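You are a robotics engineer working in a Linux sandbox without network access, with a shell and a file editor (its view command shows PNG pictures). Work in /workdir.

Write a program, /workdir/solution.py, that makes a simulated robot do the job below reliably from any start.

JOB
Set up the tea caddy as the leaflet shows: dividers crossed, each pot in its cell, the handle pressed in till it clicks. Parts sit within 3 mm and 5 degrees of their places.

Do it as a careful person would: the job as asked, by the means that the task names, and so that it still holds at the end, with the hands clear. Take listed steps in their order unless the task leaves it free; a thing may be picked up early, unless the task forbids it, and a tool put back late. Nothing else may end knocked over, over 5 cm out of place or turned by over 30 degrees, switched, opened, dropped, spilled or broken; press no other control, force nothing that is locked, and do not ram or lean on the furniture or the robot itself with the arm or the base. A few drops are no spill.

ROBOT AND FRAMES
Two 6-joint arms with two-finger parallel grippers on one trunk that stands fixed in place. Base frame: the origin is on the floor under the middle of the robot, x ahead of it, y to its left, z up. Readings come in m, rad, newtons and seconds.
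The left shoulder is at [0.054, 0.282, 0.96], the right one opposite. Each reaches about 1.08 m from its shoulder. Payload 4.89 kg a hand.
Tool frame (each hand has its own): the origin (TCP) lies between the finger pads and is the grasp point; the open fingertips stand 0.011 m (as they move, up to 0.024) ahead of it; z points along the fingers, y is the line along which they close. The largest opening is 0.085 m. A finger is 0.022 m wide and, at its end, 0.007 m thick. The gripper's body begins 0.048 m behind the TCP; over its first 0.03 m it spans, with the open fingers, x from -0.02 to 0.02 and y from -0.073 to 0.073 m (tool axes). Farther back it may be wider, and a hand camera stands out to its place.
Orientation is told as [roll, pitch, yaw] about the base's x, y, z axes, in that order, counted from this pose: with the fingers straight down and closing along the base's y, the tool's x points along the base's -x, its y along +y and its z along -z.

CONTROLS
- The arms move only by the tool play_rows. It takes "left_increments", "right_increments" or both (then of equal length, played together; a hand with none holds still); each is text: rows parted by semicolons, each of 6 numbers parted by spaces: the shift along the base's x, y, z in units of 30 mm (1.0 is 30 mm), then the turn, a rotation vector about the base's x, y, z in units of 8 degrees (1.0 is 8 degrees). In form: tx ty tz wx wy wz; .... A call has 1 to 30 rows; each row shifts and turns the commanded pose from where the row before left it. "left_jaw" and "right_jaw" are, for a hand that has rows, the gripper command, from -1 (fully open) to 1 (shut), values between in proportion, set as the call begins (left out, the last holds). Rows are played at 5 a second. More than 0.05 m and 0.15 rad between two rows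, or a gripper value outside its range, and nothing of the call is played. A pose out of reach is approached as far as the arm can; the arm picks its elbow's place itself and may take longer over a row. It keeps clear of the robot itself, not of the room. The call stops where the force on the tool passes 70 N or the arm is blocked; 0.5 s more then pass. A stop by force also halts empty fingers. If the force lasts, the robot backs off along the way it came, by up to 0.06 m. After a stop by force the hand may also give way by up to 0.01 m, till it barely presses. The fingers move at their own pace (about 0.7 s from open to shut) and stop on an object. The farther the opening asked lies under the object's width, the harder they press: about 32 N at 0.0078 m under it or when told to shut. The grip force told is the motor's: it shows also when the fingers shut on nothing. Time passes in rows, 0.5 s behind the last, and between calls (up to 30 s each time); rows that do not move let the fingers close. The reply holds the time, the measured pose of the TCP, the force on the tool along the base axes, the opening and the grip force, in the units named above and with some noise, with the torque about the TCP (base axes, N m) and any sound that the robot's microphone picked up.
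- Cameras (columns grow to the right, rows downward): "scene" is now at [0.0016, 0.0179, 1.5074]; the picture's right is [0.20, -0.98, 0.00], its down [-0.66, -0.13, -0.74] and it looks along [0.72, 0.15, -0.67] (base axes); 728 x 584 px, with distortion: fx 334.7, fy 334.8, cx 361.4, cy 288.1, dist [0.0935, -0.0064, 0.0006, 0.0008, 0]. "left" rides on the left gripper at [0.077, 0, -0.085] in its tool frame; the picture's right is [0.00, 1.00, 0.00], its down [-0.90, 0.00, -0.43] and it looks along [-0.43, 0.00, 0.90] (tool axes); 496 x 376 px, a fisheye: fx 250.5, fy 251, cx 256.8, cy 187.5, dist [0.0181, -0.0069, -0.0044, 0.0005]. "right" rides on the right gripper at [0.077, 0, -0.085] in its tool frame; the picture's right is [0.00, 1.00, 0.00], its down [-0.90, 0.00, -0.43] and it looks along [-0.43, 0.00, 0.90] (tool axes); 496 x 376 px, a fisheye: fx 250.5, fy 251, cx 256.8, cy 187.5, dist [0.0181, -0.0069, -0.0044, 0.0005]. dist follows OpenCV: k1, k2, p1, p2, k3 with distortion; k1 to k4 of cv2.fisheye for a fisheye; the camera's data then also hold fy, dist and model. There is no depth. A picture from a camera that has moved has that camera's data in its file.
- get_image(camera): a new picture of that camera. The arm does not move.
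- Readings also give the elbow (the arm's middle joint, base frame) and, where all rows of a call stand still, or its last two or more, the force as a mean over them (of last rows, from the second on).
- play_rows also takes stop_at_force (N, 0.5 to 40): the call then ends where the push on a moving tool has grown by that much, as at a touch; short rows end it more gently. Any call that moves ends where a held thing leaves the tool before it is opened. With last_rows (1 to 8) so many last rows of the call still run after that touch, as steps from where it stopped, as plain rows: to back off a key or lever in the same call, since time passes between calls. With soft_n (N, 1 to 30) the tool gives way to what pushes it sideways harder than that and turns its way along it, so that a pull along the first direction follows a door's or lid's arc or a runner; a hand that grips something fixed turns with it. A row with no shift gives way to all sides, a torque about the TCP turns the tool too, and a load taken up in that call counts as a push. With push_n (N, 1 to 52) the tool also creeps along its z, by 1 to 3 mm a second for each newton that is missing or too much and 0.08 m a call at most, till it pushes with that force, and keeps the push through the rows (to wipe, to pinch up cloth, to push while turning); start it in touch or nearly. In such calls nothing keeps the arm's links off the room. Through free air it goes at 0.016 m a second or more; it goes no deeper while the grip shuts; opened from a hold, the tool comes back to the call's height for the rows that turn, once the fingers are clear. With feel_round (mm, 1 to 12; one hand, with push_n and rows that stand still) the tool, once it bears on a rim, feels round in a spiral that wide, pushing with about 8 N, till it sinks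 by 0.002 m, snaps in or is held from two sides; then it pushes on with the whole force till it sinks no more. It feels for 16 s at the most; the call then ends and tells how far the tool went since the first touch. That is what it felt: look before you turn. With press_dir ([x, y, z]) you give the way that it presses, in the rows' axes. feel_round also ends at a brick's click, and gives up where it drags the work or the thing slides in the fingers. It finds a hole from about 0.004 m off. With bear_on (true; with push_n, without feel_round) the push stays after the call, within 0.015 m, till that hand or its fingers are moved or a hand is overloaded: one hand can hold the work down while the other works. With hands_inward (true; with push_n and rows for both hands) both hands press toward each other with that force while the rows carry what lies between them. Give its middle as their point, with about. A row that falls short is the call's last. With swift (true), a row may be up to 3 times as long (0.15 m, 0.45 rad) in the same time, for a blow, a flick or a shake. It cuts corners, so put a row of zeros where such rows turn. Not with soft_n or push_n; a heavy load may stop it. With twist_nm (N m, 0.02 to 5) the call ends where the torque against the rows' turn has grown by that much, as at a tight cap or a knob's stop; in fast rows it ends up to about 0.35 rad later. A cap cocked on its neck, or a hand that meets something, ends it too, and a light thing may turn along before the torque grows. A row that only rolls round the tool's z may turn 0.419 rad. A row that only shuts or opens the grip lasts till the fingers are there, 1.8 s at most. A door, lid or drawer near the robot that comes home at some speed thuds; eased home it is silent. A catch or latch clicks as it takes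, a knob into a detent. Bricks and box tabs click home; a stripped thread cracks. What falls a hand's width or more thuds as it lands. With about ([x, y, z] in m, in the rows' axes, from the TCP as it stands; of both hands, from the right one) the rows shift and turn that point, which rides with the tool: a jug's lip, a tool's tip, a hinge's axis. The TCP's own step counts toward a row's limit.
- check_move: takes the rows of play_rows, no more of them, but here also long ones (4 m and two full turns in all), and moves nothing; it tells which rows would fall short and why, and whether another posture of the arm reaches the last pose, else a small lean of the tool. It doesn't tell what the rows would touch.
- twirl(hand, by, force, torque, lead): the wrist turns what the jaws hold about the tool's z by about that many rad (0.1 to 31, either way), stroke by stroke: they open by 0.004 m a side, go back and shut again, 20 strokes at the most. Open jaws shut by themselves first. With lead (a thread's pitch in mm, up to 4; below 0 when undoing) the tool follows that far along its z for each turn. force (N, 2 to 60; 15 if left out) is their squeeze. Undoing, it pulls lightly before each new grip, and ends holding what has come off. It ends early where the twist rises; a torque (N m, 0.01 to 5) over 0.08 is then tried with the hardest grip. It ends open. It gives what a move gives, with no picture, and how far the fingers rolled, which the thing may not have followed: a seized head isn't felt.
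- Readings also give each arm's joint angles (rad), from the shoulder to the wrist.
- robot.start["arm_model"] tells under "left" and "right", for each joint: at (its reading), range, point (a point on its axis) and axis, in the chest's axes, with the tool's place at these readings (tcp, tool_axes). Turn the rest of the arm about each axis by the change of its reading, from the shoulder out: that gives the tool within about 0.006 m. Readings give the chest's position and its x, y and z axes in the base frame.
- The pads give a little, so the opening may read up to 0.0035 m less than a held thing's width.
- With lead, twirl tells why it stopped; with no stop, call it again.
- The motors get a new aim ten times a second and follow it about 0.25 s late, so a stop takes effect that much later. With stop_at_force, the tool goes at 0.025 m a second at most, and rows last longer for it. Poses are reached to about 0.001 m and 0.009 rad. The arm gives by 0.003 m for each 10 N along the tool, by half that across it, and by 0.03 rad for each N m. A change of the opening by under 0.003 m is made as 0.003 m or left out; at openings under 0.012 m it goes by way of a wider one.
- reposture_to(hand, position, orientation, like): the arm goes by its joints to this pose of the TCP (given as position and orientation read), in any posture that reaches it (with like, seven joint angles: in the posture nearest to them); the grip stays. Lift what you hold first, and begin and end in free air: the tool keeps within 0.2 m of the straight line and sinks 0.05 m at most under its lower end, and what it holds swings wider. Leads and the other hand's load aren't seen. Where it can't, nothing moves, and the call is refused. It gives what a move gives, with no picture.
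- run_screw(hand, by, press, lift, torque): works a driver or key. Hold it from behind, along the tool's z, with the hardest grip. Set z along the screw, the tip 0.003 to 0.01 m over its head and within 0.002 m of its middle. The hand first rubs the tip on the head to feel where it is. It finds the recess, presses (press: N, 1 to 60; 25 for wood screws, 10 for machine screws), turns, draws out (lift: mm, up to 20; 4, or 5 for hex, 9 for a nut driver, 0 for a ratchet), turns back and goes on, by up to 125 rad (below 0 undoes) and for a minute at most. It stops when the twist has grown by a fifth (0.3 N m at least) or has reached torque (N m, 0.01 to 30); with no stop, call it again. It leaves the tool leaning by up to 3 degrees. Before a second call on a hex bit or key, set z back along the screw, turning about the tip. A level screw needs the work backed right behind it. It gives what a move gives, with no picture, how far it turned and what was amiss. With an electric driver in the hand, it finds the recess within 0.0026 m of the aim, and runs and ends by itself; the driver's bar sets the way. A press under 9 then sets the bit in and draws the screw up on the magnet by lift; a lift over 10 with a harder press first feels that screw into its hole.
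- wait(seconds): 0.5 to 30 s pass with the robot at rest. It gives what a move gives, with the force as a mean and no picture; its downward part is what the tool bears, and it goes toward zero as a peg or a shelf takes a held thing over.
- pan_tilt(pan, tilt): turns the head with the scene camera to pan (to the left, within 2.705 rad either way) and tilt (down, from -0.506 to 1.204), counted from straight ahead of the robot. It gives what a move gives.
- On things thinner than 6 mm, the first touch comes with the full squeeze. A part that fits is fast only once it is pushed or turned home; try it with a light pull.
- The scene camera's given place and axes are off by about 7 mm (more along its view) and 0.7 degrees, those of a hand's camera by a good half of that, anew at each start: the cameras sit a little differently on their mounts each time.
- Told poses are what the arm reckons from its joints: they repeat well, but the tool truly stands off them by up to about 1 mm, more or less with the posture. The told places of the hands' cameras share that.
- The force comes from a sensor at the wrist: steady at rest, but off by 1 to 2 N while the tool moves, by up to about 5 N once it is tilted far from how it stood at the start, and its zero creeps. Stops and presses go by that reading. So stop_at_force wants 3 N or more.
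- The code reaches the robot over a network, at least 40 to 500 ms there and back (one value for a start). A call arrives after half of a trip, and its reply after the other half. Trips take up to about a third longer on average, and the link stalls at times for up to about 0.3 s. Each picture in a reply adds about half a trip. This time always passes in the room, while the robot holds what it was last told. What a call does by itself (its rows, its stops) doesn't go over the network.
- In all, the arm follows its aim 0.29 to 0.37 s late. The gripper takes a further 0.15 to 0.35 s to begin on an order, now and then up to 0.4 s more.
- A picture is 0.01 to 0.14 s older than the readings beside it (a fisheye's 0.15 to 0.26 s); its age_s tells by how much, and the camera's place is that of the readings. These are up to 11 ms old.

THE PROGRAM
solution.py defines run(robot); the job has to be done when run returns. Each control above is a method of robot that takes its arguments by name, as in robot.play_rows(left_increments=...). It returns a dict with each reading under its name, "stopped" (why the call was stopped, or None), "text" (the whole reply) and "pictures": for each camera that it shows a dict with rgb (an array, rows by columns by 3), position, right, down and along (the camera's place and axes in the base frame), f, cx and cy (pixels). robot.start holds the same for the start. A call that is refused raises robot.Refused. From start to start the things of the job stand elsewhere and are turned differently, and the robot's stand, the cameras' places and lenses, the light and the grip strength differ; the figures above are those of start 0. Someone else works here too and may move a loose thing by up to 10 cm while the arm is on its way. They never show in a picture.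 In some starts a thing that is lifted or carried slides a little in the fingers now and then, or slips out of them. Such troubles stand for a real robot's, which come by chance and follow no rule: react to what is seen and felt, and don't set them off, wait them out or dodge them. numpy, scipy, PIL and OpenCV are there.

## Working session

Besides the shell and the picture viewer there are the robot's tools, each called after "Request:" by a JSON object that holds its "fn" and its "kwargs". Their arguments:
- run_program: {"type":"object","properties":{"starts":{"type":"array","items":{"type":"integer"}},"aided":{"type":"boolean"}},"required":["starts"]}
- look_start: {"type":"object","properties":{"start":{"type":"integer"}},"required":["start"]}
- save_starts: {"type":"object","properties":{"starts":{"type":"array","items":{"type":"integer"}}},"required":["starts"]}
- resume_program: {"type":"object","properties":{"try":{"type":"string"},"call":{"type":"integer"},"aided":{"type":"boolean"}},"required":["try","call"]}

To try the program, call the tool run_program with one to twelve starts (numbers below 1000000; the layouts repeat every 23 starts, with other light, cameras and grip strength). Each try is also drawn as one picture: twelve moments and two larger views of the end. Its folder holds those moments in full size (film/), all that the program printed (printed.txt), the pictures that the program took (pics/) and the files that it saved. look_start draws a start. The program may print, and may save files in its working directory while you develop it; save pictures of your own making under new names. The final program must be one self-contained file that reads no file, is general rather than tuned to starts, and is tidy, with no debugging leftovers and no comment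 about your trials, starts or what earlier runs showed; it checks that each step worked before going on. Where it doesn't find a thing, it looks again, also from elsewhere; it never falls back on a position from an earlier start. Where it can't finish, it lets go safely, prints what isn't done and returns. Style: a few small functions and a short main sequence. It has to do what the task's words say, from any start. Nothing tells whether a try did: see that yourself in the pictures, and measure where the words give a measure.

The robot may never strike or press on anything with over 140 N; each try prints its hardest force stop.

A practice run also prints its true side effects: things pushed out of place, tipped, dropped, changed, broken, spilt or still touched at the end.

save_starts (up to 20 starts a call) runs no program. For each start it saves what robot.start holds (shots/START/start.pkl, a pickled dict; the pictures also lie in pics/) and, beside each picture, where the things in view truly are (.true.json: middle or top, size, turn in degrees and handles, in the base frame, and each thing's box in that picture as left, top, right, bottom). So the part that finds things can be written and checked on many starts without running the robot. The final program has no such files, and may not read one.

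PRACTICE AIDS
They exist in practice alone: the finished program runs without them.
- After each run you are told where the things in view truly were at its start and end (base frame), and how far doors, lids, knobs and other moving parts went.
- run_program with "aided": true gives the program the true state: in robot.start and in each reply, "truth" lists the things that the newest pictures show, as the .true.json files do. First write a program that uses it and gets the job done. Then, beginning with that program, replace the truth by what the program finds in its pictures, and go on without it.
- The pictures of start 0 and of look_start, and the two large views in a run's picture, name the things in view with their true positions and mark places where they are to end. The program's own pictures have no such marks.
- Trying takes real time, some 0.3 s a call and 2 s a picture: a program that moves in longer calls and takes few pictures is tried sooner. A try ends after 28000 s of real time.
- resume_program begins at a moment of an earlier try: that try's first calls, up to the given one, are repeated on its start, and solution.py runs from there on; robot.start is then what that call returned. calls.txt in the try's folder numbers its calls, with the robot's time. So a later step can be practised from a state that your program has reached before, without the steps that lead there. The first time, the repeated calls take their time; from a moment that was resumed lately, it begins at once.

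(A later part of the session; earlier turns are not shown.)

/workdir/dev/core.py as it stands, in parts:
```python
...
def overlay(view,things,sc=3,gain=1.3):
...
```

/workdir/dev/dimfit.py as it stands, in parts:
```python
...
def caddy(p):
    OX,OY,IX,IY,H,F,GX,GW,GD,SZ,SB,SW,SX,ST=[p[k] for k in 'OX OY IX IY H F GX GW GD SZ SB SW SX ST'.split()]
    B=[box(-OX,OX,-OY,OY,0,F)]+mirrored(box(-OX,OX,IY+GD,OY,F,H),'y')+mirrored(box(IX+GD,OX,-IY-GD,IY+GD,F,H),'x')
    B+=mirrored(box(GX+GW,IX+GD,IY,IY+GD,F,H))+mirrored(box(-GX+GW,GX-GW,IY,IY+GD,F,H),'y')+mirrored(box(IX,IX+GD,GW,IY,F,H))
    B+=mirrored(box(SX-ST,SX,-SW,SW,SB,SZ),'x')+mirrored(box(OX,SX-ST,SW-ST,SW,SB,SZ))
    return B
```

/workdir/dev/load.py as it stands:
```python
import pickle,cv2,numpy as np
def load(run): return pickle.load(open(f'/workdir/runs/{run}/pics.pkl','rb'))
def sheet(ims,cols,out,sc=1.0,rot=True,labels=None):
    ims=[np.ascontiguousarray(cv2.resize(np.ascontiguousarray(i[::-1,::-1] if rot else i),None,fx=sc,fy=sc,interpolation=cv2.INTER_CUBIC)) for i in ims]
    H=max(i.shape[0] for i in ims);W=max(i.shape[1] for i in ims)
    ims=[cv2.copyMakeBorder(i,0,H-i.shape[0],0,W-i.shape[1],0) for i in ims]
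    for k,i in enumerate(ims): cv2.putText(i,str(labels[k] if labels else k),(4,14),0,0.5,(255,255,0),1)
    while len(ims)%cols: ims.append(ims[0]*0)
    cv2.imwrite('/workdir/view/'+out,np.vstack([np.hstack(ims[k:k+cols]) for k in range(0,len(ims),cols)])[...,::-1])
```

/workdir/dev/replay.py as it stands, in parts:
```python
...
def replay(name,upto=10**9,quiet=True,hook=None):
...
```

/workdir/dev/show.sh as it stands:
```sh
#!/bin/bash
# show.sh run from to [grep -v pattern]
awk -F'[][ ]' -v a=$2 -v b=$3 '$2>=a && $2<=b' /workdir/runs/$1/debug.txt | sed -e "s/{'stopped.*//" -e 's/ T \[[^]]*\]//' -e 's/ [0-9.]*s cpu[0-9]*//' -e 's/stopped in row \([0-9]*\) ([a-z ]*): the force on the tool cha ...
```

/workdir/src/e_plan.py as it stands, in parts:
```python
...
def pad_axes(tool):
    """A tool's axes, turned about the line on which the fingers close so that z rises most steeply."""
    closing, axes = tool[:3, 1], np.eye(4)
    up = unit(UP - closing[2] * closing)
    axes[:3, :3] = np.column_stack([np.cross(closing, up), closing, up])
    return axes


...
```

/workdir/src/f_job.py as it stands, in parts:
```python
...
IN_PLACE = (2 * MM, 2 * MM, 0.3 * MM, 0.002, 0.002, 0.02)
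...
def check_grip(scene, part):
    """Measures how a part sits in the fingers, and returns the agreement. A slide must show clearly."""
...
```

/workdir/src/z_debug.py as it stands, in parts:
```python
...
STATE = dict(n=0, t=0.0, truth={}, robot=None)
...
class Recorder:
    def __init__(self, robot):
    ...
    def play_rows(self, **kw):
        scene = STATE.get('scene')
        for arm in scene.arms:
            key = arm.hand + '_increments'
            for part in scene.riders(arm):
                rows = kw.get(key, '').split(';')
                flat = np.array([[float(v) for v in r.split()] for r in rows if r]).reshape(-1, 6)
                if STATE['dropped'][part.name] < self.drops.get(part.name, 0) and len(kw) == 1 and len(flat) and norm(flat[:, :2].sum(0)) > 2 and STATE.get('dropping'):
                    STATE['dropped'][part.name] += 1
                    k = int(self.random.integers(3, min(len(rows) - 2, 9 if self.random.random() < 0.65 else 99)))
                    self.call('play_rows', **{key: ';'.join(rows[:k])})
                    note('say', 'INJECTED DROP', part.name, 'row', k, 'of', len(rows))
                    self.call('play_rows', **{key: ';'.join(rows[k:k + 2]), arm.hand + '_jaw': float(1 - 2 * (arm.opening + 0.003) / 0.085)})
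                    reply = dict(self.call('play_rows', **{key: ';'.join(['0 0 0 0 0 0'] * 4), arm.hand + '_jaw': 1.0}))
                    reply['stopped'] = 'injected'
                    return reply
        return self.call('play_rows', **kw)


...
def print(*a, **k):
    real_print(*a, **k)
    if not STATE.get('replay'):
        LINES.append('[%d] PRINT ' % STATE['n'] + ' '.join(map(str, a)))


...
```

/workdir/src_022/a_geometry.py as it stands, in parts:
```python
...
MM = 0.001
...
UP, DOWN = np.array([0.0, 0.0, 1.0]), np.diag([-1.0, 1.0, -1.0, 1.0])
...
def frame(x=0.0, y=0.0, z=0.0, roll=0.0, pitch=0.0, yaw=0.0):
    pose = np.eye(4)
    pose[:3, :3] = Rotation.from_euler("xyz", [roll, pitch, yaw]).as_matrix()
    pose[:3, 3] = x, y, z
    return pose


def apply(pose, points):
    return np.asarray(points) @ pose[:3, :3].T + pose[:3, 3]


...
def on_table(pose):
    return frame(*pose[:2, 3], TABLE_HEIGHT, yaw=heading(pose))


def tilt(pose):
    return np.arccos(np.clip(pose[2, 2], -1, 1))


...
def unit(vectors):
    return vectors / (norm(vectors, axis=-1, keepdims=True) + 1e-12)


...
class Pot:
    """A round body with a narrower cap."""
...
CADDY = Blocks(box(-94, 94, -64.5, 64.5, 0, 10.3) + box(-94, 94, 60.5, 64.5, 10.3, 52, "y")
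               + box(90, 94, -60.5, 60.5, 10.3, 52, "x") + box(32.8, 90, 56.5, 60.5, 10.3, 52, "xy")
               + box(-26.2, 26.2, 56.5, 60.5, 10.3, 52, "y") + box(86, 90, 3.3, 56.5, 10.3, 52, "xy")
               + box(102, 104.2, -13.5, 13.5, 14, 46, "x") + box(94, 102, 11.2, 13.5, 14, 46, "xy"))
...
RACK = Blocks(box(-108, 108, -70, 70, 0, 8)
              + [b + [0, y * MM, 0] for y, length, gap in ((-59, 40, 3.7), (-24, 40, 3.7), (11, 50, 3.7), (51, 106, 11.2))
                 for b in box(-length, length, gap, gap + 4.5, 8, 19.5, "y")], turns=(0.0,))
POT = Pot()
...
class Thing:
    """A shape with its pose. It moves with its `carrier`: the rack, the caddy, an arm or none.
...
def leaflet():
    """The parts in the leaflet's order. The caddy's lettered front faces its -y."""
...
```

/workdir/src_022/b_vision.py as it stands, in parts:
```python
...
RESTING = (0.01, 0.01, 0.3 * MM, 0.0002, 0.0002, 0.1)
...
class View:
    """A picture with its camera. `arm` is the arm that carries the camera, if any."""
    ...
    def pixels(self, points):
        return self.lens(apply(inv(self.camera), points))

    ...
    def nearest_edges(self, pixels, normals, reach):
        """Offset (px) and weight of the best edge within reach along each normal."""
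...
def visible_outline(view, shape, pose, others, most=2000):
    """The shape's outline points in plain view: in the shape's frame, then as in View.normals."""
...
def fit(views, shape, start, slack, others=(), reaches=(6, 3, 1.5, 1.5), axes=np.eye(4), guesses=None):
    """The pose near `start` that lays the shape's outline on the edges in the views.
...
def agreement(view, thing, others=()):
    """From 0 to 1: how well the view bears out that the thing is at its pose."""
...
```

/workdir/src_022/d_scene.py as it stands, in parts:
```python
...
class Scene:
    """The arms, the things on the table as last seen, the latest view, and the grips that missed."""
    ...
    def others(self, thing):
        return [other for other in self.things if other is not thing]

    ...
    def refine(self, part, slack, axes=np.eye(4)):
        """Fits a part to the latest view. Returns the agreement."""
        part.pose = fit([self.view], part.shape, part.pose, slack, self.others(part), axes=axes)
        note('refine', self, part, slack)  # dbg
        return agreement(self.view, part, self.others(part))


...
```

```bash
cd /workdir; for s in 27 29 30; do a=$(grep "PLAN sugar" runs/023_start$s/debug.txt | tail -1 | sed 's/^\[\([0-9]*\).*/\1/'); echo == $s; dev/show.sh 023_start$s $a $((a+15)) | cut -c1-250; done
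```

```text
== 27
[91]   match caddy r0.02 0.77 (844.5 146.9 740.0 | -0.00 0.00 24.00) d [0.1 0.2 0. ]
[91]   refine cardamom pot 0.60 (886.3 198.2 750.4 | -0.00 0.01 24.00) local (59.1 29.9 10.4 | -0.00 0.01 0.00)
[91] PLAN sugar pot ('left cost 0.62 w 37', '(-3.4 2.0 82.4 | 0.00 -10.00 -30.00)')
[92]   go l (857.8 -46.9 847.6 | 0.00 -10.00 -29.35) err [-0.2 -0.4  0.1] [-6.  4. -2.] F [1.5, 0.4, 0.0] w 57.6 0.1   
[93]   match sugar pot r0.02 0.55 (861.7 -49.3 739.9 | -0.00 -0.00 -0.70) d [ 0.5 -0.4 -0.1]
[94]   go l (858.3 -47.3 847.6 | 0.00 -10.00 -30.70) err [-0.3  0.3 -0.2] [-0. -4. -2.] F [0.8, 0.0, -0.3] w 57.6 0.1   
[95]   go l (858.1 -47.1 822.2 | 0.07 -10.13 -30.78) err [-0.3  0.1  0.4] [-0. -1. -1.] F [0.4, 0.3, 0.3] w 57.6 0.1 {'stop_at_force': 5}  
[96]   go l (858.1 -47.1 822.2 | 0.07 -10.13 -30.78) err [-0.4  0.1  0.7] [-0. -1. -1.] F [0.7, 0.4, 0.2] w 37.6 31.6   
[96] gripped sugar pot w 37.6
[97]   go l (827.9 174.3 918.9 | -0.00 -10.00 -6.00) err [-0.   0.4 -0.2] [-1. -3. -2.] F [0.7, 0.5, -1.1] w 37.6 31.0   
[98]   match caddy r0.02 0.74 (844.2 146.8 739.9 | -0.00 0.00 24.00) d [-0.3 -0.1 -0.1]
[98]   held sugar pot (830.4 174.2 837.2 | -0.11 -0.17 23.86) tool (-1.9 1.3 81.5 | -0.04 -10.00 -29.99) pick 1 [0.47, 0.49, 0.47, 0.24, 0.44, 0.42, 0.18, 0.3, 0.24, 0.14, 0.24, 0.22]
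[99]   go l (830.0 174.2 891.5 | -0.04 -10.00 -6.00) err [ 0.  -0.2  0.3] [-1.  1. -2.] F [0.3, -0.2, -0.1] w 37.6 31.3   
[100]   go l (830.0 174.1 833.2 | -0.09 -9.98 -6.05) err [0.7 0.  1.9] [-0.  0. -1.] F [0.8, 0.4, -0.7] w 37.6 31.6 {'stop_at_force': 4}  
[101]   go l (830.0 174.1 825.4 | -0.09 -9.98 -6.05) err [-0.1 -0.1  7.5] [-0.  0. -1.] F [0.4, 0.3, 0.2] w 37.6 31.8 {'stop_at_force': 4} TOUCH
[101] lowered to 1.4 mm over its seat
[102]   go l (829.9 174.0 832.9 | -0.11 -9.97 -6.07) err [0. 0. 0.] [0. 0. 2.] F [0.4, 0.2, -0.1] w 47.5 0.0   
[103]   go l (829.9 174.1 859.6 | -0.11 -9.97 -6.00) err [ 0.5  0.  -0.2] [-0. -0. -1.] F [1.1, 0.0, -0.6] w 47.5 0.1   
[104]   match caddy r0.02 0.73 (844.0 146.8 740.0 | -0.00 0.00 23.99) d [-0.3  0.   0. ]
[104]   refine sugar pot 0.68 (833.1 173.3 750.6 | -0.03 -0.02 23.99) local (0.8 28.6 10.6 | -0.03 -0.02 0.00)
[104] PLAN tea pot ('left cost 0.02 w 37', '(0.0 0.0 80.8 | 0.00 0.00 -30.00)')
[105]   go l (770.3 -61.8 847.0 | 0.00 0.00 -29.97) err [-0.7 -0.6 -0.3] [ 3. -2.  8.] F [0.1, 1.1, -0.4] w 58.3 0.0   
[106]   match tea pot r0.02 0.68 (769.7 -61.7 739.9 | -0.00 -0.00 -0.79) d [-0.6  0.2 -0.1]
== 29
[89]   match caddy r0.02 0.75 (764.6 97.3 739.8 | -0.00 -0.00 9.40) d [ 0.1 -0.  -0.2]
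[89]   refine cardamom pot 0.66 (817.1 135.8 750.3 | 0.01 0.01 9.40) local (58.2 29.4 10.3 | 0.01 0.01 0.00)
[89] PLAN sugar pot ('left cost 0.99 w 37', '(-5.5 5.5 83.2 | 0.00 -20.00 -45.00)')
[90]   go l (896.5 -65.2 847.7 | -0.00 -20.00 -35.15) err [ 0.2 -0.4  0.5] [-4. -4.  0.] F [1.0, -0.4, 0.2] w 58.9 0.0   
[91]   match coffee pot r0.02 0.51 (885.2 -158.3 739.8 | -0.00 -0.00 -4.78) d [-0.5 -0.1 -0.2]
[91]   match sugar pot r0.02 0.49 (902.5 -70.0 740.0 | -0.00 -0.00 12.53) d [-0.3 -0.3 -0. ]
[91]   match sugar pot r0.13 0.49 (902.5 -70.0 740.0 | -0.00 -0.00 12.53) d [-0.3 -0.3 -0. ]
[91]   match sugar pot r0.02 0.49 (902.5 -70.0 740.0 | -0.00 -0.00 12.53) d [-0.3 -0.3 -0. ]
[92]   go l (896.0 -65.8 847.7 | 0.00 -20.00 -32.47) err [0.2 0.3 0. ] [ 1. -3. -5.] F [0.8, -0.8, 0.1] w 58.9 0.0   
[93]   go l (896.0 -65.8 847.7 | 0.00 -20.00 -32.47) err [0.3 0.3 0. ] [1. 4. 2.] F [1.0, -0.7, 0.4] w 58.9 0.1   
[94]   go l (896.2 -65.6 823.2 | -0.07 -19.85 -32.37) err [ 0.2  0.  -0.2] [0. 2. 1.] F [0.7, -0.6, 0.2] w 58.9 0.0 {'stop_at_force': 5}  
[95]   go l (896.2 -65.6 823.2 | -0.07 -19.85 -32.37) err [ 0.2  0.1 -0. ] [0. 2. 1.] F [1.2, -0.9, 0.0] w 38.0 30.7   
[95] gripped sugar pot w 38.0
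[96]   go l (752.2 127.1 919.1 | -0.00 -20.00 -5.60) err [-0.7 -0.3 -0.1] [ 2. -2.  2.] F [1.6, -1.3, -1.0] w 38.0 30.9   
[97]   match caddy r0.02 0.75 (764.8 97.3 739.6 | -0.00 -0.00 9.45) d [ 0.2 -0.  -0.4]
[97]   held sugar pot (757.5 126.6 836.9 | 0.20 -0.35 39.54) tool (-4.0 4.2 82.1 | -0.30 -20.00 -44.90) pick 1 [0.42, 0.51, 0.46, 0.25, 0.45, 0.39, 0.17, 0.23, 0.17, 0.15, 0.23, 0.19]
[98]   go l (754.2 127.1 892.1 | -0.30 -20.00 -5.45) err [ 0.1 -0.2 -0.3] [-2.  0. -1.] F [1.3, -0.8, -0.7] w 38.0 30.4   
[99]   go l (754.3 127.0 832.1 | -0.37 -20.00 -5.48) err [ 0.1 -0.2  1.2] [-1. -2. -1.] F [1.5, -1.0, 2.4] w 38.0 31.1 {'stop_at_force': 4}  
[100]   go l (754.3 127.0 826.2 | -0.37 -20.00 -5.48) err [ 0.  -0.2  7.1] [-1. -2. -3.] F [2.0, -1.3, 1.6] w 38.0 30.8 {'stop_at_force': 4} TOUCH
[100] lowered to 1.2 mm over its seat
[101]   go l (754.3 126.8 833.3 | -0.40 -20.11 -5.61) err [0.  0.1 0. ] [0. 0. 0.] F [1.7, -1.1, 0.0] w 47.6 0.0   
[102]   go l (754.3 127.0 859.7 | -0.40 -20.11 -5.61) err [-0.  -0.1  0.1] [-0. -0. -0.] F [1.4, -0.4, -0.9] w 47.6 0.1   
[103]   match caddy r0.02 0.75 (764.8 97.7 739.8 | -0.00 -0.00 9.42) d [-0.   0.5 -0.2]
[103]   refine sugar pot 0.65 (761.2 126.2 750.6 | -0.01 -0.06 39.42) local (1.1 28.7 10.6 | -0.01 -0.06 30.00)
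[103] PLAN tea pot ('left cost 0.35 w 37', '(-3.4 2.0 82.4 | 0.00 -10.00 -30.00)')
[104]   go l (749.6 -161.2 847.6 | 0.00 -10.00 -38.85) err [-0.8  0.4 -0.2] [2. 2. 1.] F [1.0, -0.4, 0.3] w 57.5 0.0   
== 30
[167]   match rack r0.02 0.29 (789.9 342.7 739.8 | 0.00 0.00 -4.15) d [ 0.2  0.5 -0.2]
[167]   match rack r0.13 0.29 (789.9 342.7 739.8 | 0.00 0.00 -4.15) d [ 0.2  0.5 -0.2]
[167]   match rack r0.02 0.29 (789.9 342.7 739.8 | 0.00 0.00 -4.15) d [ 0.2  0.5 -0.2]
[167]   match caddy r0.02 0.78 (830.9 138.2 739.9 | 0.00 0.00 -172.65) d [ 0.1  0.2 -0.1]
[167]   refine cardamom pot 0.61 (775.9 100.9 750.3 | -0.01 0.02 7.35) local (59.3 29.9 10.3 | -0.01 0.02 -180.00)
[167] PLAN sugar pot ('left cost 0.00 w 37', '(0.0 0.0 80.8 | 0.00 0.00 -45.00)')
[168]   go l (673.4 -152.9 847.0 | 0.00 0.00 -39.89) err [-0.6 -0.3 -0.4] [0. 0. 1.] F [-0.1, 0.7, 0.0] w 57.7 0.0   
[169]   match ginger pot r0.02 0.72 (616.9 -69.5 740.0 | 0.00 0.00 3.99) d [-0.7  0.5 -0. ]
[169]   match sugar pot r0.02 0.68 (672.5 -152.9 740.0 | -0.00 -0.00 2.93) d [-0.9 -0.  -0. ]
[170]   go l (672.5 -152.9 847.0 | 0.00 0.00 -42.07) err [ 0.7 -0.2  0.5] [0. 0. 0.] F [-0.2, 0.1, 0.5] w 57.7 0.1   
[171]   go l (672.5 -152.9 847.0 | 0.00 0.00 -42.07) err [ 0.2 -0.1  0.2] [-1. -1.  1.] F [-0.2, 0.2, 0.7] w 57.7 0.0   
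[172]   go l (672.6 -153.0 821.0 | 0.00 -0.07 -42.02) err [ 0.1 -0.1  0. ] [-0. -1.  0.] F [0.0, 0.5, 1.1] w 57.7 0.1 {'stop_at_force': 5}  
[173]   go l (672.6 -153.0 821.0 | 0.00 -0.07 -42.02) err [ 0.1 -0.1  0.3] [-1.  0.  0.] F [0.0, 0.3, 1.2] w 37.4 33.8   
[173] gripped sugar pot w 37.4
[174]   go l (834.9 108.9 917.3 | 0.00 0.00 -7.65) err [ 0.1  0.6 -0.2] [-0. -1. -3.] F [-0.5, 0.0, -0.3] w 37.4 33.5   
[175]   match rack r0.02 0.37 (791.5 341.4 740.5 | -0.00 0.00 -4.32) d [ 1.8 -0.7  0.5]
[175]   match rack r0.13 0.37 (791.5 341.4 740.5 | -0.00 0.00 -4.32) d [ 1.8 -0.7  0.5]
[175]   match rack r0.02 0.37 (791.5 341.4 740.5 | -0.00 0.00 -4.32) d [ 1.8 -0.7  0.5]
[175]   match caddy r0.02 0.74 (830.9 137.6 739.8 | 0.00 0.00 -172.57) d [-0.  -0.6 -0.2]
[175]   held sugar pot (835.1 109.7 838.1 | -1.33 -1.32 37.22) tool (1.6 -2.0 78.9 | 0.01 1.82 -45.00) pick 2 [0.46, 0.47, 0.49, 0.24, 0.42, 0.45, 0.21, 0.25, 0.31, 0.26, 0.29, 0.31]
[176]   go l (837.2 107.7 888.9 | 0.01 1.82 -7.57) err [ 0.  -0.2 -0.3] [-3.  4. -1.] F [-0.3, 0.0, -0.2] w 37.4 34.1   
[177]   go l (837.2 107.6 829.0 | -0.11 1.94 -7.60) err [ 0.2 -0.1  2.9] [-0. -1.  1.] F [0.2, -0.2, 1.1] w 37.4 34.1 {'stop_at_force': 4} TOUCH
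[177] lowered to 3.0 mm over its seat
[178]   go l (837.4 107.5 822.9 | -0.11 1.89 -7.56) err [ 0.2 -0.1  8.9] [0. 0. 0.] F [0.0, 0.1, 1.4] w 37.4 33.6 {'stop_at_force': 10} TOUCH
[178] lowered to 2.9 mm over its seat
[179]   go l (837.6 107.4 831.8 | -0.11 1.89 -7.56) err [-0.1  0.   0. ] [0. 0. 0.] F [0.0, 0.1, 0.6] w 47.6 0.1   
[180]   go l (837.5 107.5 859.1 | -0.11 1.89 -7.56) err [-0.3 -0.1 -0.7] [ 0.  0. -0.] F [-0.2, 0.0, -0.1] w 47.6 0.1   
[181]   match caddy r0.02 0.74 (831.0 137.8 740.1 | 0.00 0.00 -172.64) d [0.2 0.2 0.1]
[181]   refine sugar pot 0.70 (836.0 107.7 750.5 | 0.01 0.03 37.36) local (-1.1 30.5 10.5 | 0.01 0.03 -150.00)
[181] PLAN tea pot ('left cost 1.71 w 37', '(-12.7 7.3 82.5 | 0.00 -40.00 -30.00)')
[182]   go l (922.7 -144.8 846.0 | 0.00 -40.00 -26.87) err [-0.6 -0.2  0.2] [3. 3. 2.] F [-0.8, 1.4, 1.9] w 58.4 0.1   
```

```bash
cd /workdir; grep -h "TRUTH SLID" runs/0{1,2}*/debug.txt | grep -i "pot\|handle" | sed 's/^[^T]*//' | head -50; cat dev/replay.py | head -60
```

```text
TRUTH SLID milk powder pot [ 0.4  1.  44.4] -> [ 0.3  0.8 48.6] tilt 0
TRUTH SLID tea pot [ 8.1 -0.2 45.8] -> [10.5 -0.5 49.5] tilt 0
TRUTH SLID milk powder pot [ 7.9 -0.6 46.5] -> [10.8 -0.3 51.7] tilt 1
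TRUTH SLID caddy handle [ 2.9 -0.3 55.4] -> [ 1.5  0.2 66.6] tilt 0
TRUTH SLID caddy handle [ 1.5  0.2 66.6] -> [ 2.1 -0.1 67.4] tilt 3
TRUTH SLID caddy handle [ 0.3 -1.  55.7] -> [ 0.5  0.2 60.4] tilt 0
TRUTH SLID caddy handle [ 0.5  0.8 56.3] -> [ 1.2  0.6 60.4] tilt 0
TRUTH SLID tea pot [ 3.7 -0.5 45.4] -> [ 3.9 -0.5 49.4] tilt 1
TRUTH SLID caddy handle [12.3 -1.5 56.4] -> [13.1 -0.2 63.5] tilt 1
TRUTH SLID milk powder pot [23.4 -0.7  6.1] -> [23.  -0.2  8.4] tilt 49
TRUTH SLID milk powder pot [23.  -0.2  8.4] -> [-0.2 -0.1 43.2] tilt 49
TRUTH SLID sugar pot [18.   0.3 44.5] -> [16.4  0.4 46.2] tilt 1
TRUTH SLID coffee pot [-6.4  0.1  6. ] -> [-0.2  0.8 45.1] tilt 48
TRUTH SLID caddy handle [-0.7  0.6 56.7] -> [ 0.6  0.5 62.2] tilt 0
TRUTH SLID caddy handle [ 0.7  0.7 56.2] -> [ 0.5  1.1 66.6] tilt 2
TRUTH SLID sugar pot [ 6.1 -0.3  9.7] -> [19.2 -0.  43.5] tilt 90
TRUTH SLID tea pot [-5.  -0.2  8.4] -> [-5.7 -0.   8.3] tilt 99
TRUTH SLID tea pot [-5.7 -0.   8.3] -> [ 8.   0.1 47.7] tilt 69
TRUTH SLID tea pot [-0.5 -0.4 43.6] -> [-0.2 -0.3 49.2] tilt 1
TRUTH SLID ginger pot [21.  -0.2 42.5] -> [21.8 -0.6 40.9] tilt 3
TRUTH SLID ginger pot [21.8 -0.6 40.9] -> [24.2 -1.6 37.4] tilt 11
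TRUTH SLID ginger pot [24.2 -1.6 37.4] -> [26.2 -1.7 35.5] tilt 15
TRUTH SLID ginger pot [26.2 -1.7 35.5] -> [26.7 -0.3 32.9] tilt 17
TRUTH SLID ginger pot [-0.9 -0.1 43.3] -> [-3.2  0.3 42.9] tilt 3
TRUTH SLID ginger pot [-3.2  0.3 42.9] -> [-5.9 -0.5 42.5] tilt 3
TRUTH SLID ginger pot [-0.7 -0.4 44.1] -> [-3.4  0.2 43.6] tilt 6
TRUTH SLID ginger pot [-3.4  0.2 43.6] -> [-6.  -0.2 43.2] tilt 12
TRUTH SLID ginger pot [-6.  -0.2 43.2] -> [-8.3 -0.1 42.6] tilt 18
TRUTH SLID ginger pot [-0.8 -0.5 43.4] -> [ 1.2  0.1 43.5] tilt 5
TRUTH SLID ginger pot [ 1.2  0.1 43.5] -> [ 3.4  0.  42.8] tilt 2
TRUTH SLID ginger pot [-0.6 -0.6 43.8] -> [-1.1 -0.7 48.7] tilt 0
TRUTH SLID ginger pot [-0.2 -0.1 43.7] -> [-0.5 -0.4 47.5] tilt 1
TRUTH SLID ginger pot [-0.5 -0.4 47.5] -> [-2.5 -0.  49.8] tilt 1
TRUTH SLID ginger pot [-0.2 -0.1 44. ] -> [-0.6 -0.5 50.5] tilt 0
TRUTH SLID ginger pot [-1.   0.2 44. ] -> [-1.  -0.6 47.1] tilt 0
TRUTH SLID coffee pot [-7.8  1.2  8. ] -> [-0.1 -0.2 44.4] tilt 47
TRUTH SLID cardamom pot [24.1  0.4  5.4] -> [ 9.4  2.  46. ] tilt 53
TRUTH SLID sugar pot [ 8.8 -0.8 32.9] -> [-2.6 -0.4 10.5] tilt 110
TRUTH SLID sugar pot [-2.6 -0.4 10.5] -> [-2.4 -0.3 16.6] tilt 27
TRUTH SLID sugar pot [-2.4 -0.3 16.6] -> [ 4.7 -0.3 46.5] tilt 27
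TRUTH SLID sugar pot [ 4.7 -0.3 46.5] -> [ 5.2 -0.  50.1] tilt 3
TRUTH SLID coffee pot [29.3 -0.3  6.1] -> [29.3  0.6  6.7] tilt 140
TRUTH SLID coffee pot [29.3  0.6  6.7] -> [12.3  0.2 30.7] tilt 140
TRUTH SLID coffee pot [12.3  0.2 30.7] -> [20.4  0.1 46.4] tilt 88
TRUTH SLID caddy handle [ 1.7 -0.6 56.3] -> [ 1.4 -0.5 61.6] tilt 0
TRUTH SLID coffee pot [-7.5 -0.2 10.4] -> [ 2.  -0.1 44.6] tilt 56
"""from replay import *; scene=replay('006_start3', upto=N)"""
import glob,pickle,sys,json,io,contextlib
for _f in sorted(glob.glob('/workdir/src/[a-z]_*.py')): exec(compile(open(_f).read(),_f,'exec'))
from load import sheet
class End(BaseException): pass
def logof(name):
    return pickle.load(open((glob.glob(f'/workdir/runs/{name}/log.pkl')+glob.glob(f'/workdir/runs/{name}*/log.pkl'))[0],'rb'))
def replay(name,upto=10**9,quiet=True,hook=None):
    log=logof(name); STATE.update(n=0,t=0.,replay=True); LOG['calls'].clear(); LOG['notes'].clear()
    STATE.pop('hook',None)
    global GO_ON,SEED,ONLY,DROPS
    GO_ON,SEED,ONLY,DROPS=log.get('config',(True,0,(),{}))
    if hook: STATE['hook']=hook
    class R:
        start=log['start']; replay=True; i=0
        class Refused(Exception): pass
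        def __getattr__(s,n):
            def call(**kw):
                if R.i>=min(upto,len(log['calls'])): raise End
                nm,k,rep=log['calls'][R.i]; R.i+=1
                if nm!=n: print('DIVERGED at',R.i,nm,n,file=sys.stderr); raise End
                return rep
            return call
    with contextlib.redirect_stdout(io.StringIO() if quiet else sys.stdout):
        try: run(R())
        except End: pass
    return STATE['scene']
def overlay(view,things,sc=2,gain=1.3,mask=False):
    im=cv2.resize(np.clip(view.rgb*gain,0,255).astype(np.uint8),None,fx=sc,fy=sc,interpolation=cv2.INTER_CUBIC)
    if mask:
        m=cv2.resize(view.free.astype(np.uint8),None,fx=sc,fy=sc,interpolation=cv2.INTER_NEAREST)
        cv2.drawContours(im,cv2.findContours(m,cv2.RETR_LIST,cv2.CHAIN_APPROX_NONE)[0],-1,(255,0,255),1)
    for t in things:
        for q in visible_outline(view,t.shape,t.pose,[o for o in things if o is not t])[1]:
            x,y=np.round((q+0.5)*sc-0.5).astype(int); im[max(y,0):y+1+(sc>2),max(x,0):x+1+(sc>2)]=(0,255,255)
    return im
```

```bash
cd /workdir/dev; cat > heldpots.py <<'EOF'
import sys, copy
from replay import *
import replay as RP
for name in sys.argv[1:]:
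    out = []
    real = RP.check_grip
    def cg(scene, part):
        before = part.local.copy()
        r = real(scene, part)
        if part.shape is POT and STATE.get('dropping'):
            v = scene.view
            out.append(dict(n=STATE['n'], name=part.name, picture=v.picture, opening=v.opening, corr=part.carrier.correction, mount=part.carrier.mount, tool=part.carrier.pose, before=before, after=part.local.copy(), poses=[t.pose for t in scene.things]))
        return r
    RP.check_grip = cg
    sc = replay(name)
    RP.check_grip = real
    pickle.dump(dict(held=out, end=[t.pose for t in sc.things]), open(f'/workdir/cases/held_{name}.hp', 'wb'))
    print(name, len(out), flush=True)
EOF
(python heldpots.py 023_start23 023_start25 023_start27 023_start24 2>&1 | grep -v Warn &  python heldpots.py 023_start26 023_start29 023_start30 023_start28 2>&1 | grep -v Warn; wait)
```

```text
023_start23 6
023_start25 6
023_start27 6
023_start24 6
023_start26 6
023_start29 6
023_start30 6
023_start28 6
```

```bash
cd /workdir/dev; cat > hp.py <<'EOF'
from replay import *
import types
ENDS = {}
for line in """23 784 134 -5 814 132 755 138 784 135 729 169 786 164 847 158 723 111 781 105 841 99 784 134
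24 829 141 9 858 145 800 136 829 141 767 161 826 170 884 179 776 102 833 112 892 121 829 141
25 761 149 -90 761 119 761 178 761 148 790 208 791 148 791 89 733 207 732 148 733 89 761 149
26 821 96 -86 823 67 820 126 822 97 848 156 852 97 854 39 789 152 792 95 797 35 821 96
27 844 147 24 872 159 818 135 845 147 779 149 835 173 887 198 803 95 857 120 911 144 844 147
28 744 95 -3 773 92 714 96 744 95 686 126 747 124 804 121 684 67 743 65 801 62 744 95
29 764 97 9 794 102 735 93 764 98 701 116 762 126 817 136 712 58 768 69 828 77 764 97
30 830 137 -173 801 134 859 142 830 138 890 116 836 107 776 100 886 174 826 168 769 159 830 137""".split('\n'):
    v = [float(t) for t in line.split()]; p = np.array(v[4:]).reshape(-1, 2)
    ENDS[int(v[0])] = dict(zip('s1 s2 L tea sugar cardamom ginger coffee milk handle'.split(), p), caddy=p[[0,1,2,9]].mean(0) * .5 + .5 * np.array(v[1:3]))
def cases():
    for s in ENDS:
        d = pickle.load(open(f'/workdir/cases/held_023_start{s}.hp', 'rb'))
        for h in d['held']:
            arm = types.SimpleNamespace(opening=h['opening'], correction=h['corr'], mount=h['mount'], pose=h['tool'], calibrated=True)
            things = [Thing('caddy', CADDY, 'oak'), Thing('rack', RACK, 'beech')] + leaflet()
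            for t, p in zip(things, h['poses']): t.pose = p
            part = next(t for t in things if t.name == h['name']); part.carrier = arm; part.local = h['before']
            sc = Scene.__new__(Scene); sc.things = things; sc.view = View(h['picture'], arm); sc.caddy = things[0]
            cad = d['end'][0].copy(); cad[:2, 3] = ENDS[s]['caddy'] / 1e3
            off = np.r_[ENDS[s][part.name.split()[0]] / 1e3 - (cad @ part.home)[:2, 3], 0]
            yield s, h, sc, part, arm, off
if __name__ == '__main__':
    rows = []
    for s, h, sc, part, arm, off in cases():
        ax = pad_axes(arm.pose)[:3, :3]
        corr = ((arm.pose @ h['after'])[:3, 3] - (arm.pose @ h['before'])[:3, 3]) @ ax * 1e3
        o = off @ ax * 1e3
        rows.append((part.name, s, *corr, *o[:2], np.degrees(tilt(arm.pose @ DOWN)), np.degrees(tilt(arm.pose @ h['after']))))
    for r in sorted(rows): print('%-16s %d corr %5.1f %5.1f %5.1f  true off %5.1f %5.1f  lean %2.0f tilt %.1f' % r)
    a = np.array([r[2:] for r in rows]); print(a.mean(0).round(2), a.std(0).round(2), np.corrcoef(a[:,0], a[:,3])[0,1], 'without corr', (a[:,3]+a[:,0]).mean(), (a[:,3]+a[:,0]).std())
EOF
python hp.py
```

```text
cardamom pot     23 corr   0.0   0.7   0.0  true off   1.4  -0.1  lean 10 tilt 0.4
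cardamom pot     24 corr   0.3  -1.1   0.3  true off   1.5  -0.2  lean  1 tilt 1.0
cardamom pot     25 corr   0.3  -0.3   0.6  true off   0.5  -0.8  lean  0 tilt 0.8
cardamom pot     26 corr   0.6   0.0   0.3  true off  -0.5  -0.5  lean 20 tilt 0.1
cardamom pot     27 corr  -0.1  -0.2  -0.0  true off   0.7   0.1  lean  0 tilt 0.3
cardamom pot     28 corr  -0.8  -0.8   0.0  true off   0.1  -0.6  lean  0 tilt 0.2
cardamom pot     29 corr   0.0  -0.1   0.0  true off  -0.5  -0.1  lean  0 tilt 0.2
cardamom pot     30 corr   0.0   0.5   0.6  true off   0.9  -0.5  lean  0 tilt 0.5
coffee pot       23 corr   2.3   0.4  -0.5  true off  -0.3   0.2  lean 20 tilt 0.1
coffee pot       24 corr   1.3  -0.3  -1.5  true off  -0.7  -0.2  lean 10 tilt 0.7
coffee pot       25 corr   0.2  -0.7  -0.4  true off   0.8  -0.1  lean 10 tilt 0.2
coffee pot       26 corr   1.2   0.3  -0.1  true off  -0.1   0.7  lean 30 tilt 0.3
coffee pot       27 corr   0.7  -0.2   0.1  true off   0.5   0.3  lean 30 tilt 0.1
coffee pot       28 corr   0.5  -0.3  -0.4  true off   0.5   0.1  lean  0 tilt 0.3
coffee pot       29 corr   1.0   0.3  -0.5  true off  -1.3  -0.2  lean 30 tilt 0.3
coffee pot       30 corr   2.3   0.2  -1.0  true off  -0.8   1.2  lean 20 tilt 0.1
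ginger pot       23 corr   1.9  -0.1   0.7  true off   0.5   0.3  lean 30 tilt 0.3
ginger pot       24 corr   0.0  -0.1   0.0  true off   0.7   0.0  lean  0 tilt 0.2
ginger pot       25 corr   0.0  -0.6   0.0  true off   1.7   0.7  lean  0 tilt 0.2
ginger pot       26 corr  -1.1   0.1   0.5  true off   1.6  -0.1  lean  0 tilt 0.1
ginger pot       27 corr  -0.7   0.1   0.6  true off   0.8  -0.8  lean  0 tilt 0.5
ginger pot       28 corr   1.3  -0.3   0.4  true off   0.9  -0.3  lean 10 tilt 2.0
ginger pot       29 corr  -0.9   0.5   0.7  true off   1.2   0.3  lean  0 tilt 0.4
ginger pot       30 corr  -0.4   0.1   0.2  true off   1.0   0.7  lean  0 tilt 0.2
milk powder pot  23 corr   1.1   0.3   0.2  true off   1.0   0.3  lean 10 tilt 1.2
milk powder pot  24 corr   0.8  -0.3  -0.4  true off   0.1  -0.1  lean 10 tilt 0.2
milk powder pot  25 corr   0.6   0.0   0.4  true off   1.4  -0.3  lean  0 tilt 1.2
milk powder pot  26 corr   0.2   0.8   0.4  true off   1.3  -0.2  lean 40 tilt 0.2
milk powder pot  27 corr   1.0  -0.6   0.2  true off   0.7   0.2  lean 10 tilt 1.3
milk powder pot  28 corr   1.4  -0.4   0.2  true off   0.1  -0.8  lean 10 tilt 0.6
milk powder pot  29 corr   0.2   0.6   0.7  true off   1.2  -0.2  lean  0 tilt 1.0
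milk powder pot  30 corr   0.1   0.2   0.2  true off   1.1   0.6  lean  0 tilt 0.2
sugar pot        23 corr   0.3   0.3   0.2  true off  -0.9   0.2  lean 30 tilt 0.1
sugar pot        24 corr   0.0  -0.4   0.0  true off   1.7   0.2  lean 40 tilt 0.1
sugar pot        25 corr  -0.2  -1.1   0.2  true off   1.0  -0.3  lean  0 tilt 0.1
sugar pot        26 corr  -0.4  -0.2   0.7  true off   1.8  -0.0  lean  0 tilt 0.1
sugar pot        27 corr  -2.3  -0.2   1.4  true off   2.7  -0.7  lean 10 tilt 0.2
sugar pot        28 corr  -0.6  -0.9   1.0  true off   1.8   0.3  lean 20 tilt 0.1
sugar pot        29 corr  -1.8   0.2   1.1  true off   2.7  -0.1  lean 20 tilt 0.4
sugar pot        30 corr   0.2   0.2   2.3  true off   2.4  -0.8  lean  0 tilt 1.9
tea pot          23 corr   0.7   0.8  -0.1  true off   0.9  -0.2  lean  0 tilt 0.3
tea pot          24 corr   0.2  -0.7  -0.2  true off   0.9   0.5  lean  0 tilt 0.5
tea pot          25 corr   1.4  -0.9  -0.1  true off  -0.3  -0.0  lean 30 tilt 0.1
tea pot          26 corr   0.7  -0.1   0.6  true off   1.7   0.0  lean  0 tilt 1.2
tea pot          27 corr  -0.5  -0.6   0.0  true off   0.6  -0.9  lean  0 tilt 0.3
tea pot          28 corr   1.0  -0.2  -0.4  true off   0.0  -0.9  lean  0 tilt 0.2
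tea pot          29 corr   1.1   0.2  -0.8  true off   0.2  -0.6  lean 10 tilt 0.3
tea pot          30 corr   2.3   0.1  -0.5  true off  -2.3   0.1  lean 40 tilt 0.2
[ 0.37 -0.1   0.16  0.69 -0.07 10.56  0.45] [ 0.95  0.47  0.62  0.99  0.46 12.81  0.45] -0.6812452533747871 without corr 1.0531064481289383 0.7784864255754277
```

```bash
cd /workdir/dev; cat > hp2.py <<'EOF'
from hp import *
tiles = []
for s, h, sc, part, arm, off in cases():
    if (s, part.name.split()[0]) in ((27,'sugar'),(29,'sugar'),(30,'sugar'),(27,'tea'),(27,'ginger'),(30,'coffee')):
        part.local = h['after']
        im = overlay(sc.view, [part], sc=4, gain=1.2)
        c = sc.view.pixels(apply(part.pose, [0,0,0.045])) * 4
        x, y = int(c[0]), int(c[1])
        im = np.pad(im, ((400,400),(400,400),(0,0)))[y+400-260:y+400+260, x+400-240:x+400+240]
        tiles.append(im)
cv2.imwrite('/workdir/view/held.png', np.vstack([np.hstack(tiles[:3]), np.hstack(tiles[3:])])[..., ::-1])
EOF
python hp2.py
```

```text
(no output)
```

View /workdir/view/held.png

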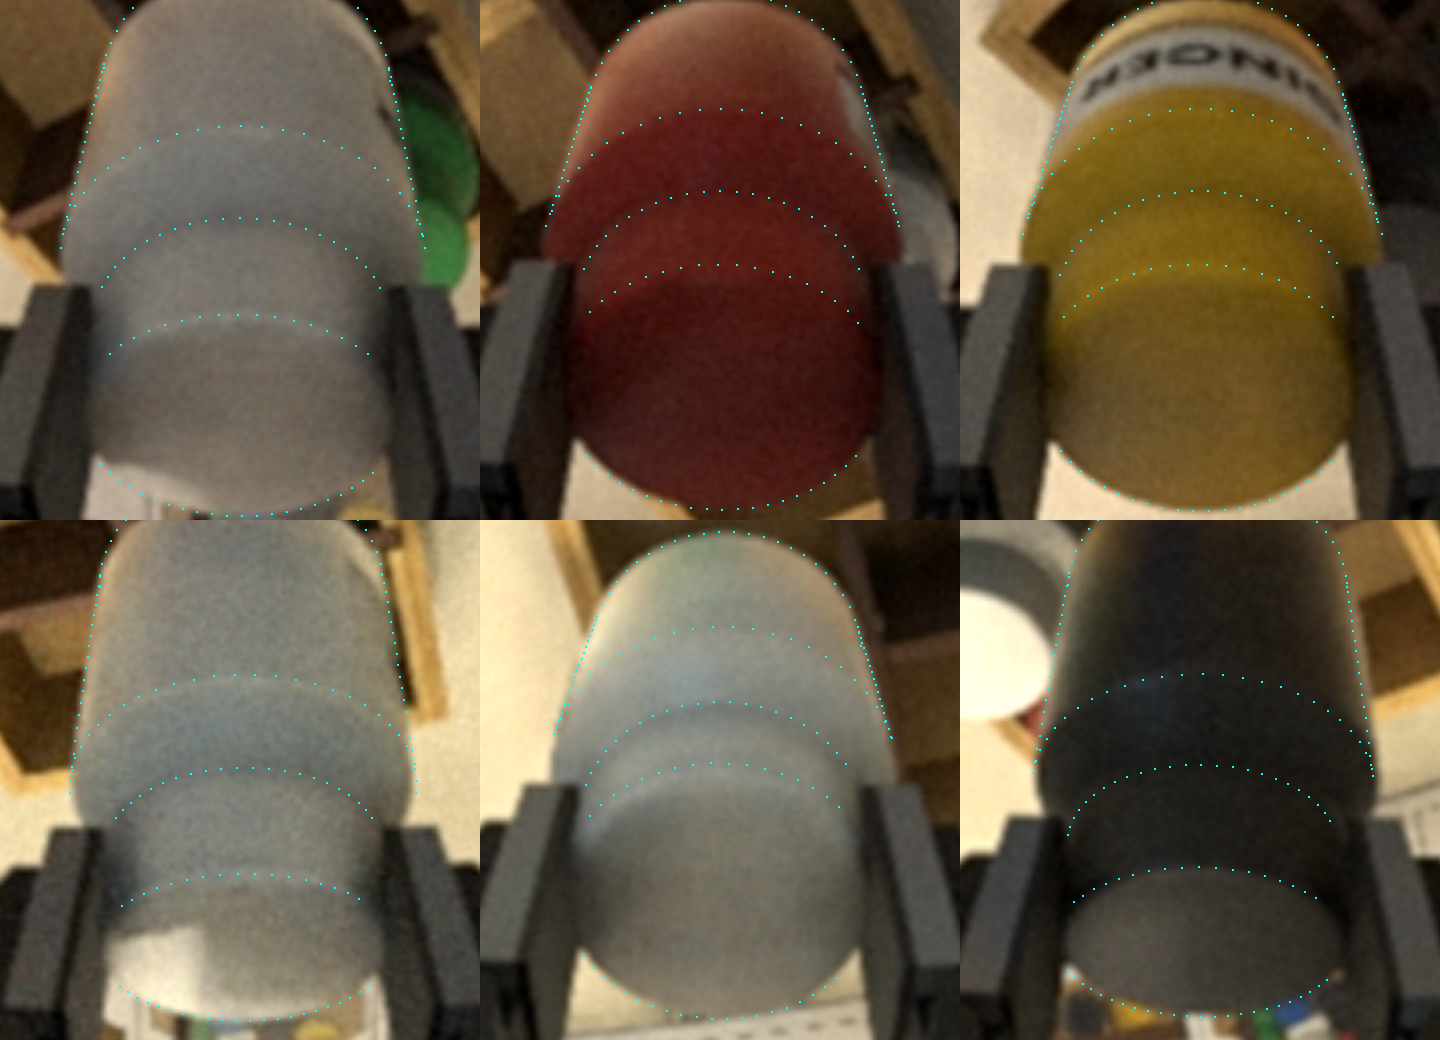

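```bash
cd /workdir/dev; cat > heldpots.py <<'EOF'
import sys, copy
from replay import *
import replay as RP
for name in sys.argv[1:]:
    out, picks, afters = [], [], []
    real, realc, realr = RP.check_grip, Scene.confirm, Scene.refine
    def snap(scene, part, **k):
        v = scene.view; a = v.arm
        return dict(n=STATE['n'], name=part.name, picture=v.picture, opening=v.opening, corr=a.correction, mount=a.mount, tool=a.pose, poses=[t.pose for t in scene.things], **k)
    def cg(scene, part):
        before = part.local.copy()
        r = real(scene, part)
        if part.shape is POT and STATE.get('dropping'):
            out.append(snap(scene, part, before=before, after=part.local.copy(), pick=picks[-1]))
        return r
    def cf(scene, arm, thing):
        before = thing.pose
        r = realc(scene, arm, thing)
        if thing.shape is POT: picks.append(snap(scene, thing, before=before, after=thing.pose))
        return r
    def rf(scene, part, slack, *a):
        r = realr(scene, part, slack, *a)
        if part.shape is POT and slack is IN_PLACE: out[-1]['placed'] = snap(scene, part)
        return r
    RP.check_grip, Scene.confirm, Scene.refine = cg, cf, rf
    sc = replay(name)
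    RP.check_grip, Scene.confirm, Scene.refine = real, realc, realr
    pickle.dump(dict(held=out, end=[t.pose for t in sc.things]), open(f'/workdir/cases/held_{name}.hp', 'wb'))
    print(name, len(out), flush=True)
EOF
(python heldpots.py 023_start23 023_start25 023_start27 023_start24 2>&1 | grep -v Warn &  python heldpots.py 023_start26 023_start29 023_start30 023_start28 2>&1 | grep -v Warn; wait)
cat > hp3.py <<'EOF'
from hp import *
def scene_of(h):
    arm = types.SimpleNamespace(opening=h['opening'], correction=h['corr'], mount=h['mount'], pose=h['tool'], calibrated=True)
    things = [Thing('caddy', CADDY, 'oak'), Thing('rack', RACK, 'beech')] + leaflet()
    for t, p in zip(things, h['poses']): t.pose = p
    sc = Scene.__new__(Scene); sc.things = things; sc.view = View(h['picture'], arm); sc.caddy = things[0]
    return sc, next(t for t in things if t.name == h['name'])
if __name__ == '__main__':
  res = collections.defaultdict(list)
  for s, h, sc, part, arm, off in cases():
    ax = pad_axes(arm.pose)[:3, :3]
    # pose as gripped, moved by the true level error
    shift = (arm.pose @ h['after'])[:3, 3] - (arm.pose @ h['before'])[:3, 3] + off
    e = shift @ ax; e[1:] = 0
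    part.local = h['before']; part.pose = frame(*ax @ e) @ part.pose
    psc, ppart = scene_of(h['pick']); pax = pad_axes(h['pick']['tool'])[:3, :3]
    ppart.pose = frame(*pax @ e) @ ppart.pose
    for kind, (c, p) in dict(held=(sc, part), pick=(psc, ppart)).items():
        v = c.view
        pts, pix, nor, _ = visible_outline(v, POT, p.pose, c.others(p))
        o, w = v.nearest_edges(pix, nor, 6 if kind == 'held' else 3.5)
        eye = apply(inv(p.pose), v.eye)
        rad = unit(pts * [1, 1, 0])
        out = np.sign(((v.pixels(apply(p.pose, pts + rad * MM)) - pix) * nor).sum(1))
        mm = o * out * norm(pts - eye, axis=1) / 250 * 1e3
        facing = (rad[:, :2] @ unit(eye[:2]))
        for z in (2, 48, 58, 73.6):
            for side, m in (('near', facing > 0.7), ('far', facing < -0.3)):
                m = m & (abs(pts[:, 2] - z * MM) < 1e-6) & (w > 0)
                if m.sum() > 3: res[kind, z, side].append((np.median(mm[m]), w[m].mean()))
        m = (abs(pts[:, 2] * 1e3 - [[2], [48], [58], [73.6]]).min(0) > 1e-3) & (w > 0)
        for nm, mz in (('body', pts[:, 2] < 0.05), ('cap', pts[:, 2] > 0.05)):
            if (m & mz).sum() > 3: res[kind, 0, nm].append((np.mean(mm[m & mz].clip(-2, 2)), w[m & mz].mean()))
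  for k in sorted(res):
    a = np.array(res[k]); print(k, len(a), 'outward mm median %.2f  iqr %.2f weight %.2f' % (np.median(a[:, 0]), np.ptp(np.percentile(a[:, 0], [25, 75])), a[:, 1].mean()))
EOF
python hp3.py
```

```text
023_start23 6
023_start25 6
023_start27 6
023_start24 6
023_start26 6
023_start29 6
023_start30 6
023_start28 6
('held', 0, 'body') 48 outward mm median 0.25  iqr 0.40 weight 0.94
('held', 2, 'near') 48 outward mm median 0.01  iqr 0.83 weight 0.98
('held', 48, 'near') 48 outward mm median 0.68  iqr 0.57 weight 0.40
('held', 58, 'near') 48 outward mm median 0.64  iqr 0.78 weight 0.34
('held', 73.6, 'far') 48 outward mm median -0.41  iqr 0.56 weight 0.94
('held', 73.6, 'near') 48 outward mm median -0.14  iqr 0.43 weight 0.50
('pick', 0, 'body') 48 outward mm median -0.25  iqr 0.53 weight 0.82
('pick', 0, 'cap') 48 outward mm median 0.10  iqr 0.30 weight 0.85
('pick', 2, 'near') 48 outward mm median -0.04  iqr 0.70 weight 0.60
('pick', 48, 'far') 40 outward mm median -0.26  iqr 0.37 weight 0.92
('pick', 48, 'near') 48 outward mm median 0.74  iqr 0.79 weight 0.40
('pick', 58, 'near') 48 outward mm median 0.41  iqr 0.70 weight 0.29
('pick', 73.6, 'far') 48 outward mm median -0.59  iqr 0.44 weight 0.91
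('pick', 73.6, 'near') 48 outward mm median -0.15  iqr 0.63 weight 0.50
```

```bash
cd /workdir/dev; cat > hp4.py <<'EOF'
from hp3 import *
import replay as RP
RP.note = lambda *a: None
C = []
for s, h, sc, part, arm, off in cases():
    ax = pad_axes(arm.pose)[:3, :3]
    e = ((arm.pose @ h['after'])[:3, 3] - (arm.pose @ h['before'])[:3, 3] + off) @ ax
    C.append((s, h, sc, part, arm, off, ax, e, scene_of(h['pick']), scene_of(h['placed']) if 'placed' in h else None))
def evaluate(drums, solids=None, verbose=False):
    Pot.DRUMS = np.array(drums) * MM
    if solids: Pot.SOLIDS = np.array(solids) * MM
    POT.__init__()
    rows = []
    for s, h, sc, part, arm, off, ax, e, (psc, pp), placed in C:
        pax = pad_axes(h['pick']['tool'])[:3, :3]
        pose = fit([psc.view], POT, on_table(h['pick']['before']), RESTING, psc.others(pp))
        pe = ((pose - h['pick']['after'])[:3, 3] @ pax)[0] - e[0]
        old = pp.pose; pp.pose = pose; pa = agreement(psc.view, pp, psc.others(pp)); pp.pose = old
        part.local = h['before']; part.pose = frame(*ax @ [pe + e[0], 0, 0]) @ part.pose
        ha = check_grip(sc, part)
        d = (part.pose - arm.pose @ h['before'])[:3, 3] @ ax
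        he = d[0] - e[0]
        le, la = [np.nan] * 2, np.nan
        if placed:
            c, p = placed; home = c.caddy.pose @ p.home; p.pose = home
            la = c.refine(p, IN_PLACE, home); le = (((p.pose - home)[:3, 3] - off) @ ax)[:2]
        rows.append((pe * 1e3, he * 1e3, d[2] * 1e3, *np.array(le) * 1e3, pa, ha, la))
        if verbose: print(s, part.name, np.round(rows[-1], 2))
    a = np.array(rows)
    print(drums, '\n  pick, held, heldz, placed x y, agreements: mean', np.nanmean(a, 0).round(2), 'std', np.nanstd(a, 0).round(2), 'max', np.nanmax(abs(a[:, :5]), 0).round(1), 'min', np.nanmin(a[:, 5:], 0).round(2), flush=True)
    return a
if __name__ == '__main__':
    evaluate([[24.7, 2, 48], [18.7, 58, 73.6]])
    evaluate([[24.8, 2, 46.8], [18.5, 56.8, 73.0]], [[24.3, 2, 46.4], [21.0, 46, 52], [18.1, 52, 72.6]])
    evaluate([[24.7, 2, 47.0], [18.3, 56.5, 73.2]], [[24.3, 2, 46.6], [21.0, 46, 52], [17.9, 52, 72.8]])
    evaluate([[24.7, 2, 46.5], [18.5, 56.5, 72.5]], [[24.3, 2, 46.1], [21.0, 46, 52], [18.1, 52, 72.1]])
EOF
time python hp4.py
```

```text
[[24.7, 2, 48], [18.7, 58, 73.6]] 
  pick, held, heldz, placed x y, agreements: mean [-1.05 -0.69  0.16 -0.88  0.05  0.59  0.57  0.61] std [0.78 0.99 0.62 0.58 0.35 0.07 0.05 0.06] max [2.6 2.7 2.3 2.6 0.8] min [0.43 0.44 0.45]
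[[24.8, 2, 46.8], [18.5, 56.8, 73.0]] 
  pick, held, heldz, placed x y, agreements: mean [-0.09 -0.53  0.69 -0.26 -0.    0.57  0.59  0.56] std [0.82 0.78 0.54 0.71 0.37 0.05 0.04 0.05] max [2.  2.4 2.7 2.9 1. ] min [0.46 0.5  0.41]
[[24.7, 2, 47.0], [18.3, 56.5, 73.2]] 
  pick, held, heldz, placed x y, agreements: mean [-0.1  -0.76  0.81 -0.32 -0.01  0.56  0.58  0.55] std [0.81 0.78 0.51 0.77 0.43 0.04 0.04 0.04] max [2.  2.7 2.2 3.3 1.1] min [0.44 0.48 0.45]
[[24.7, 2, 46.5], [18.5, 56.5, 72.5]] 
  pick, held, heldz, placed x y, agreements: mean [ 0.25 -0.93  1.4   0.1  -0.01  0.54  0.59  0.54] std [0.86 0.75 0.55 0.75 0.45 0.05 0.04 0.04] max [2.4 2.7 3.4 2.5 1.1] min [0.42 0.47 0.41]
real	1m40.819s
user	1m37.573s
sys	0m1.889s
```

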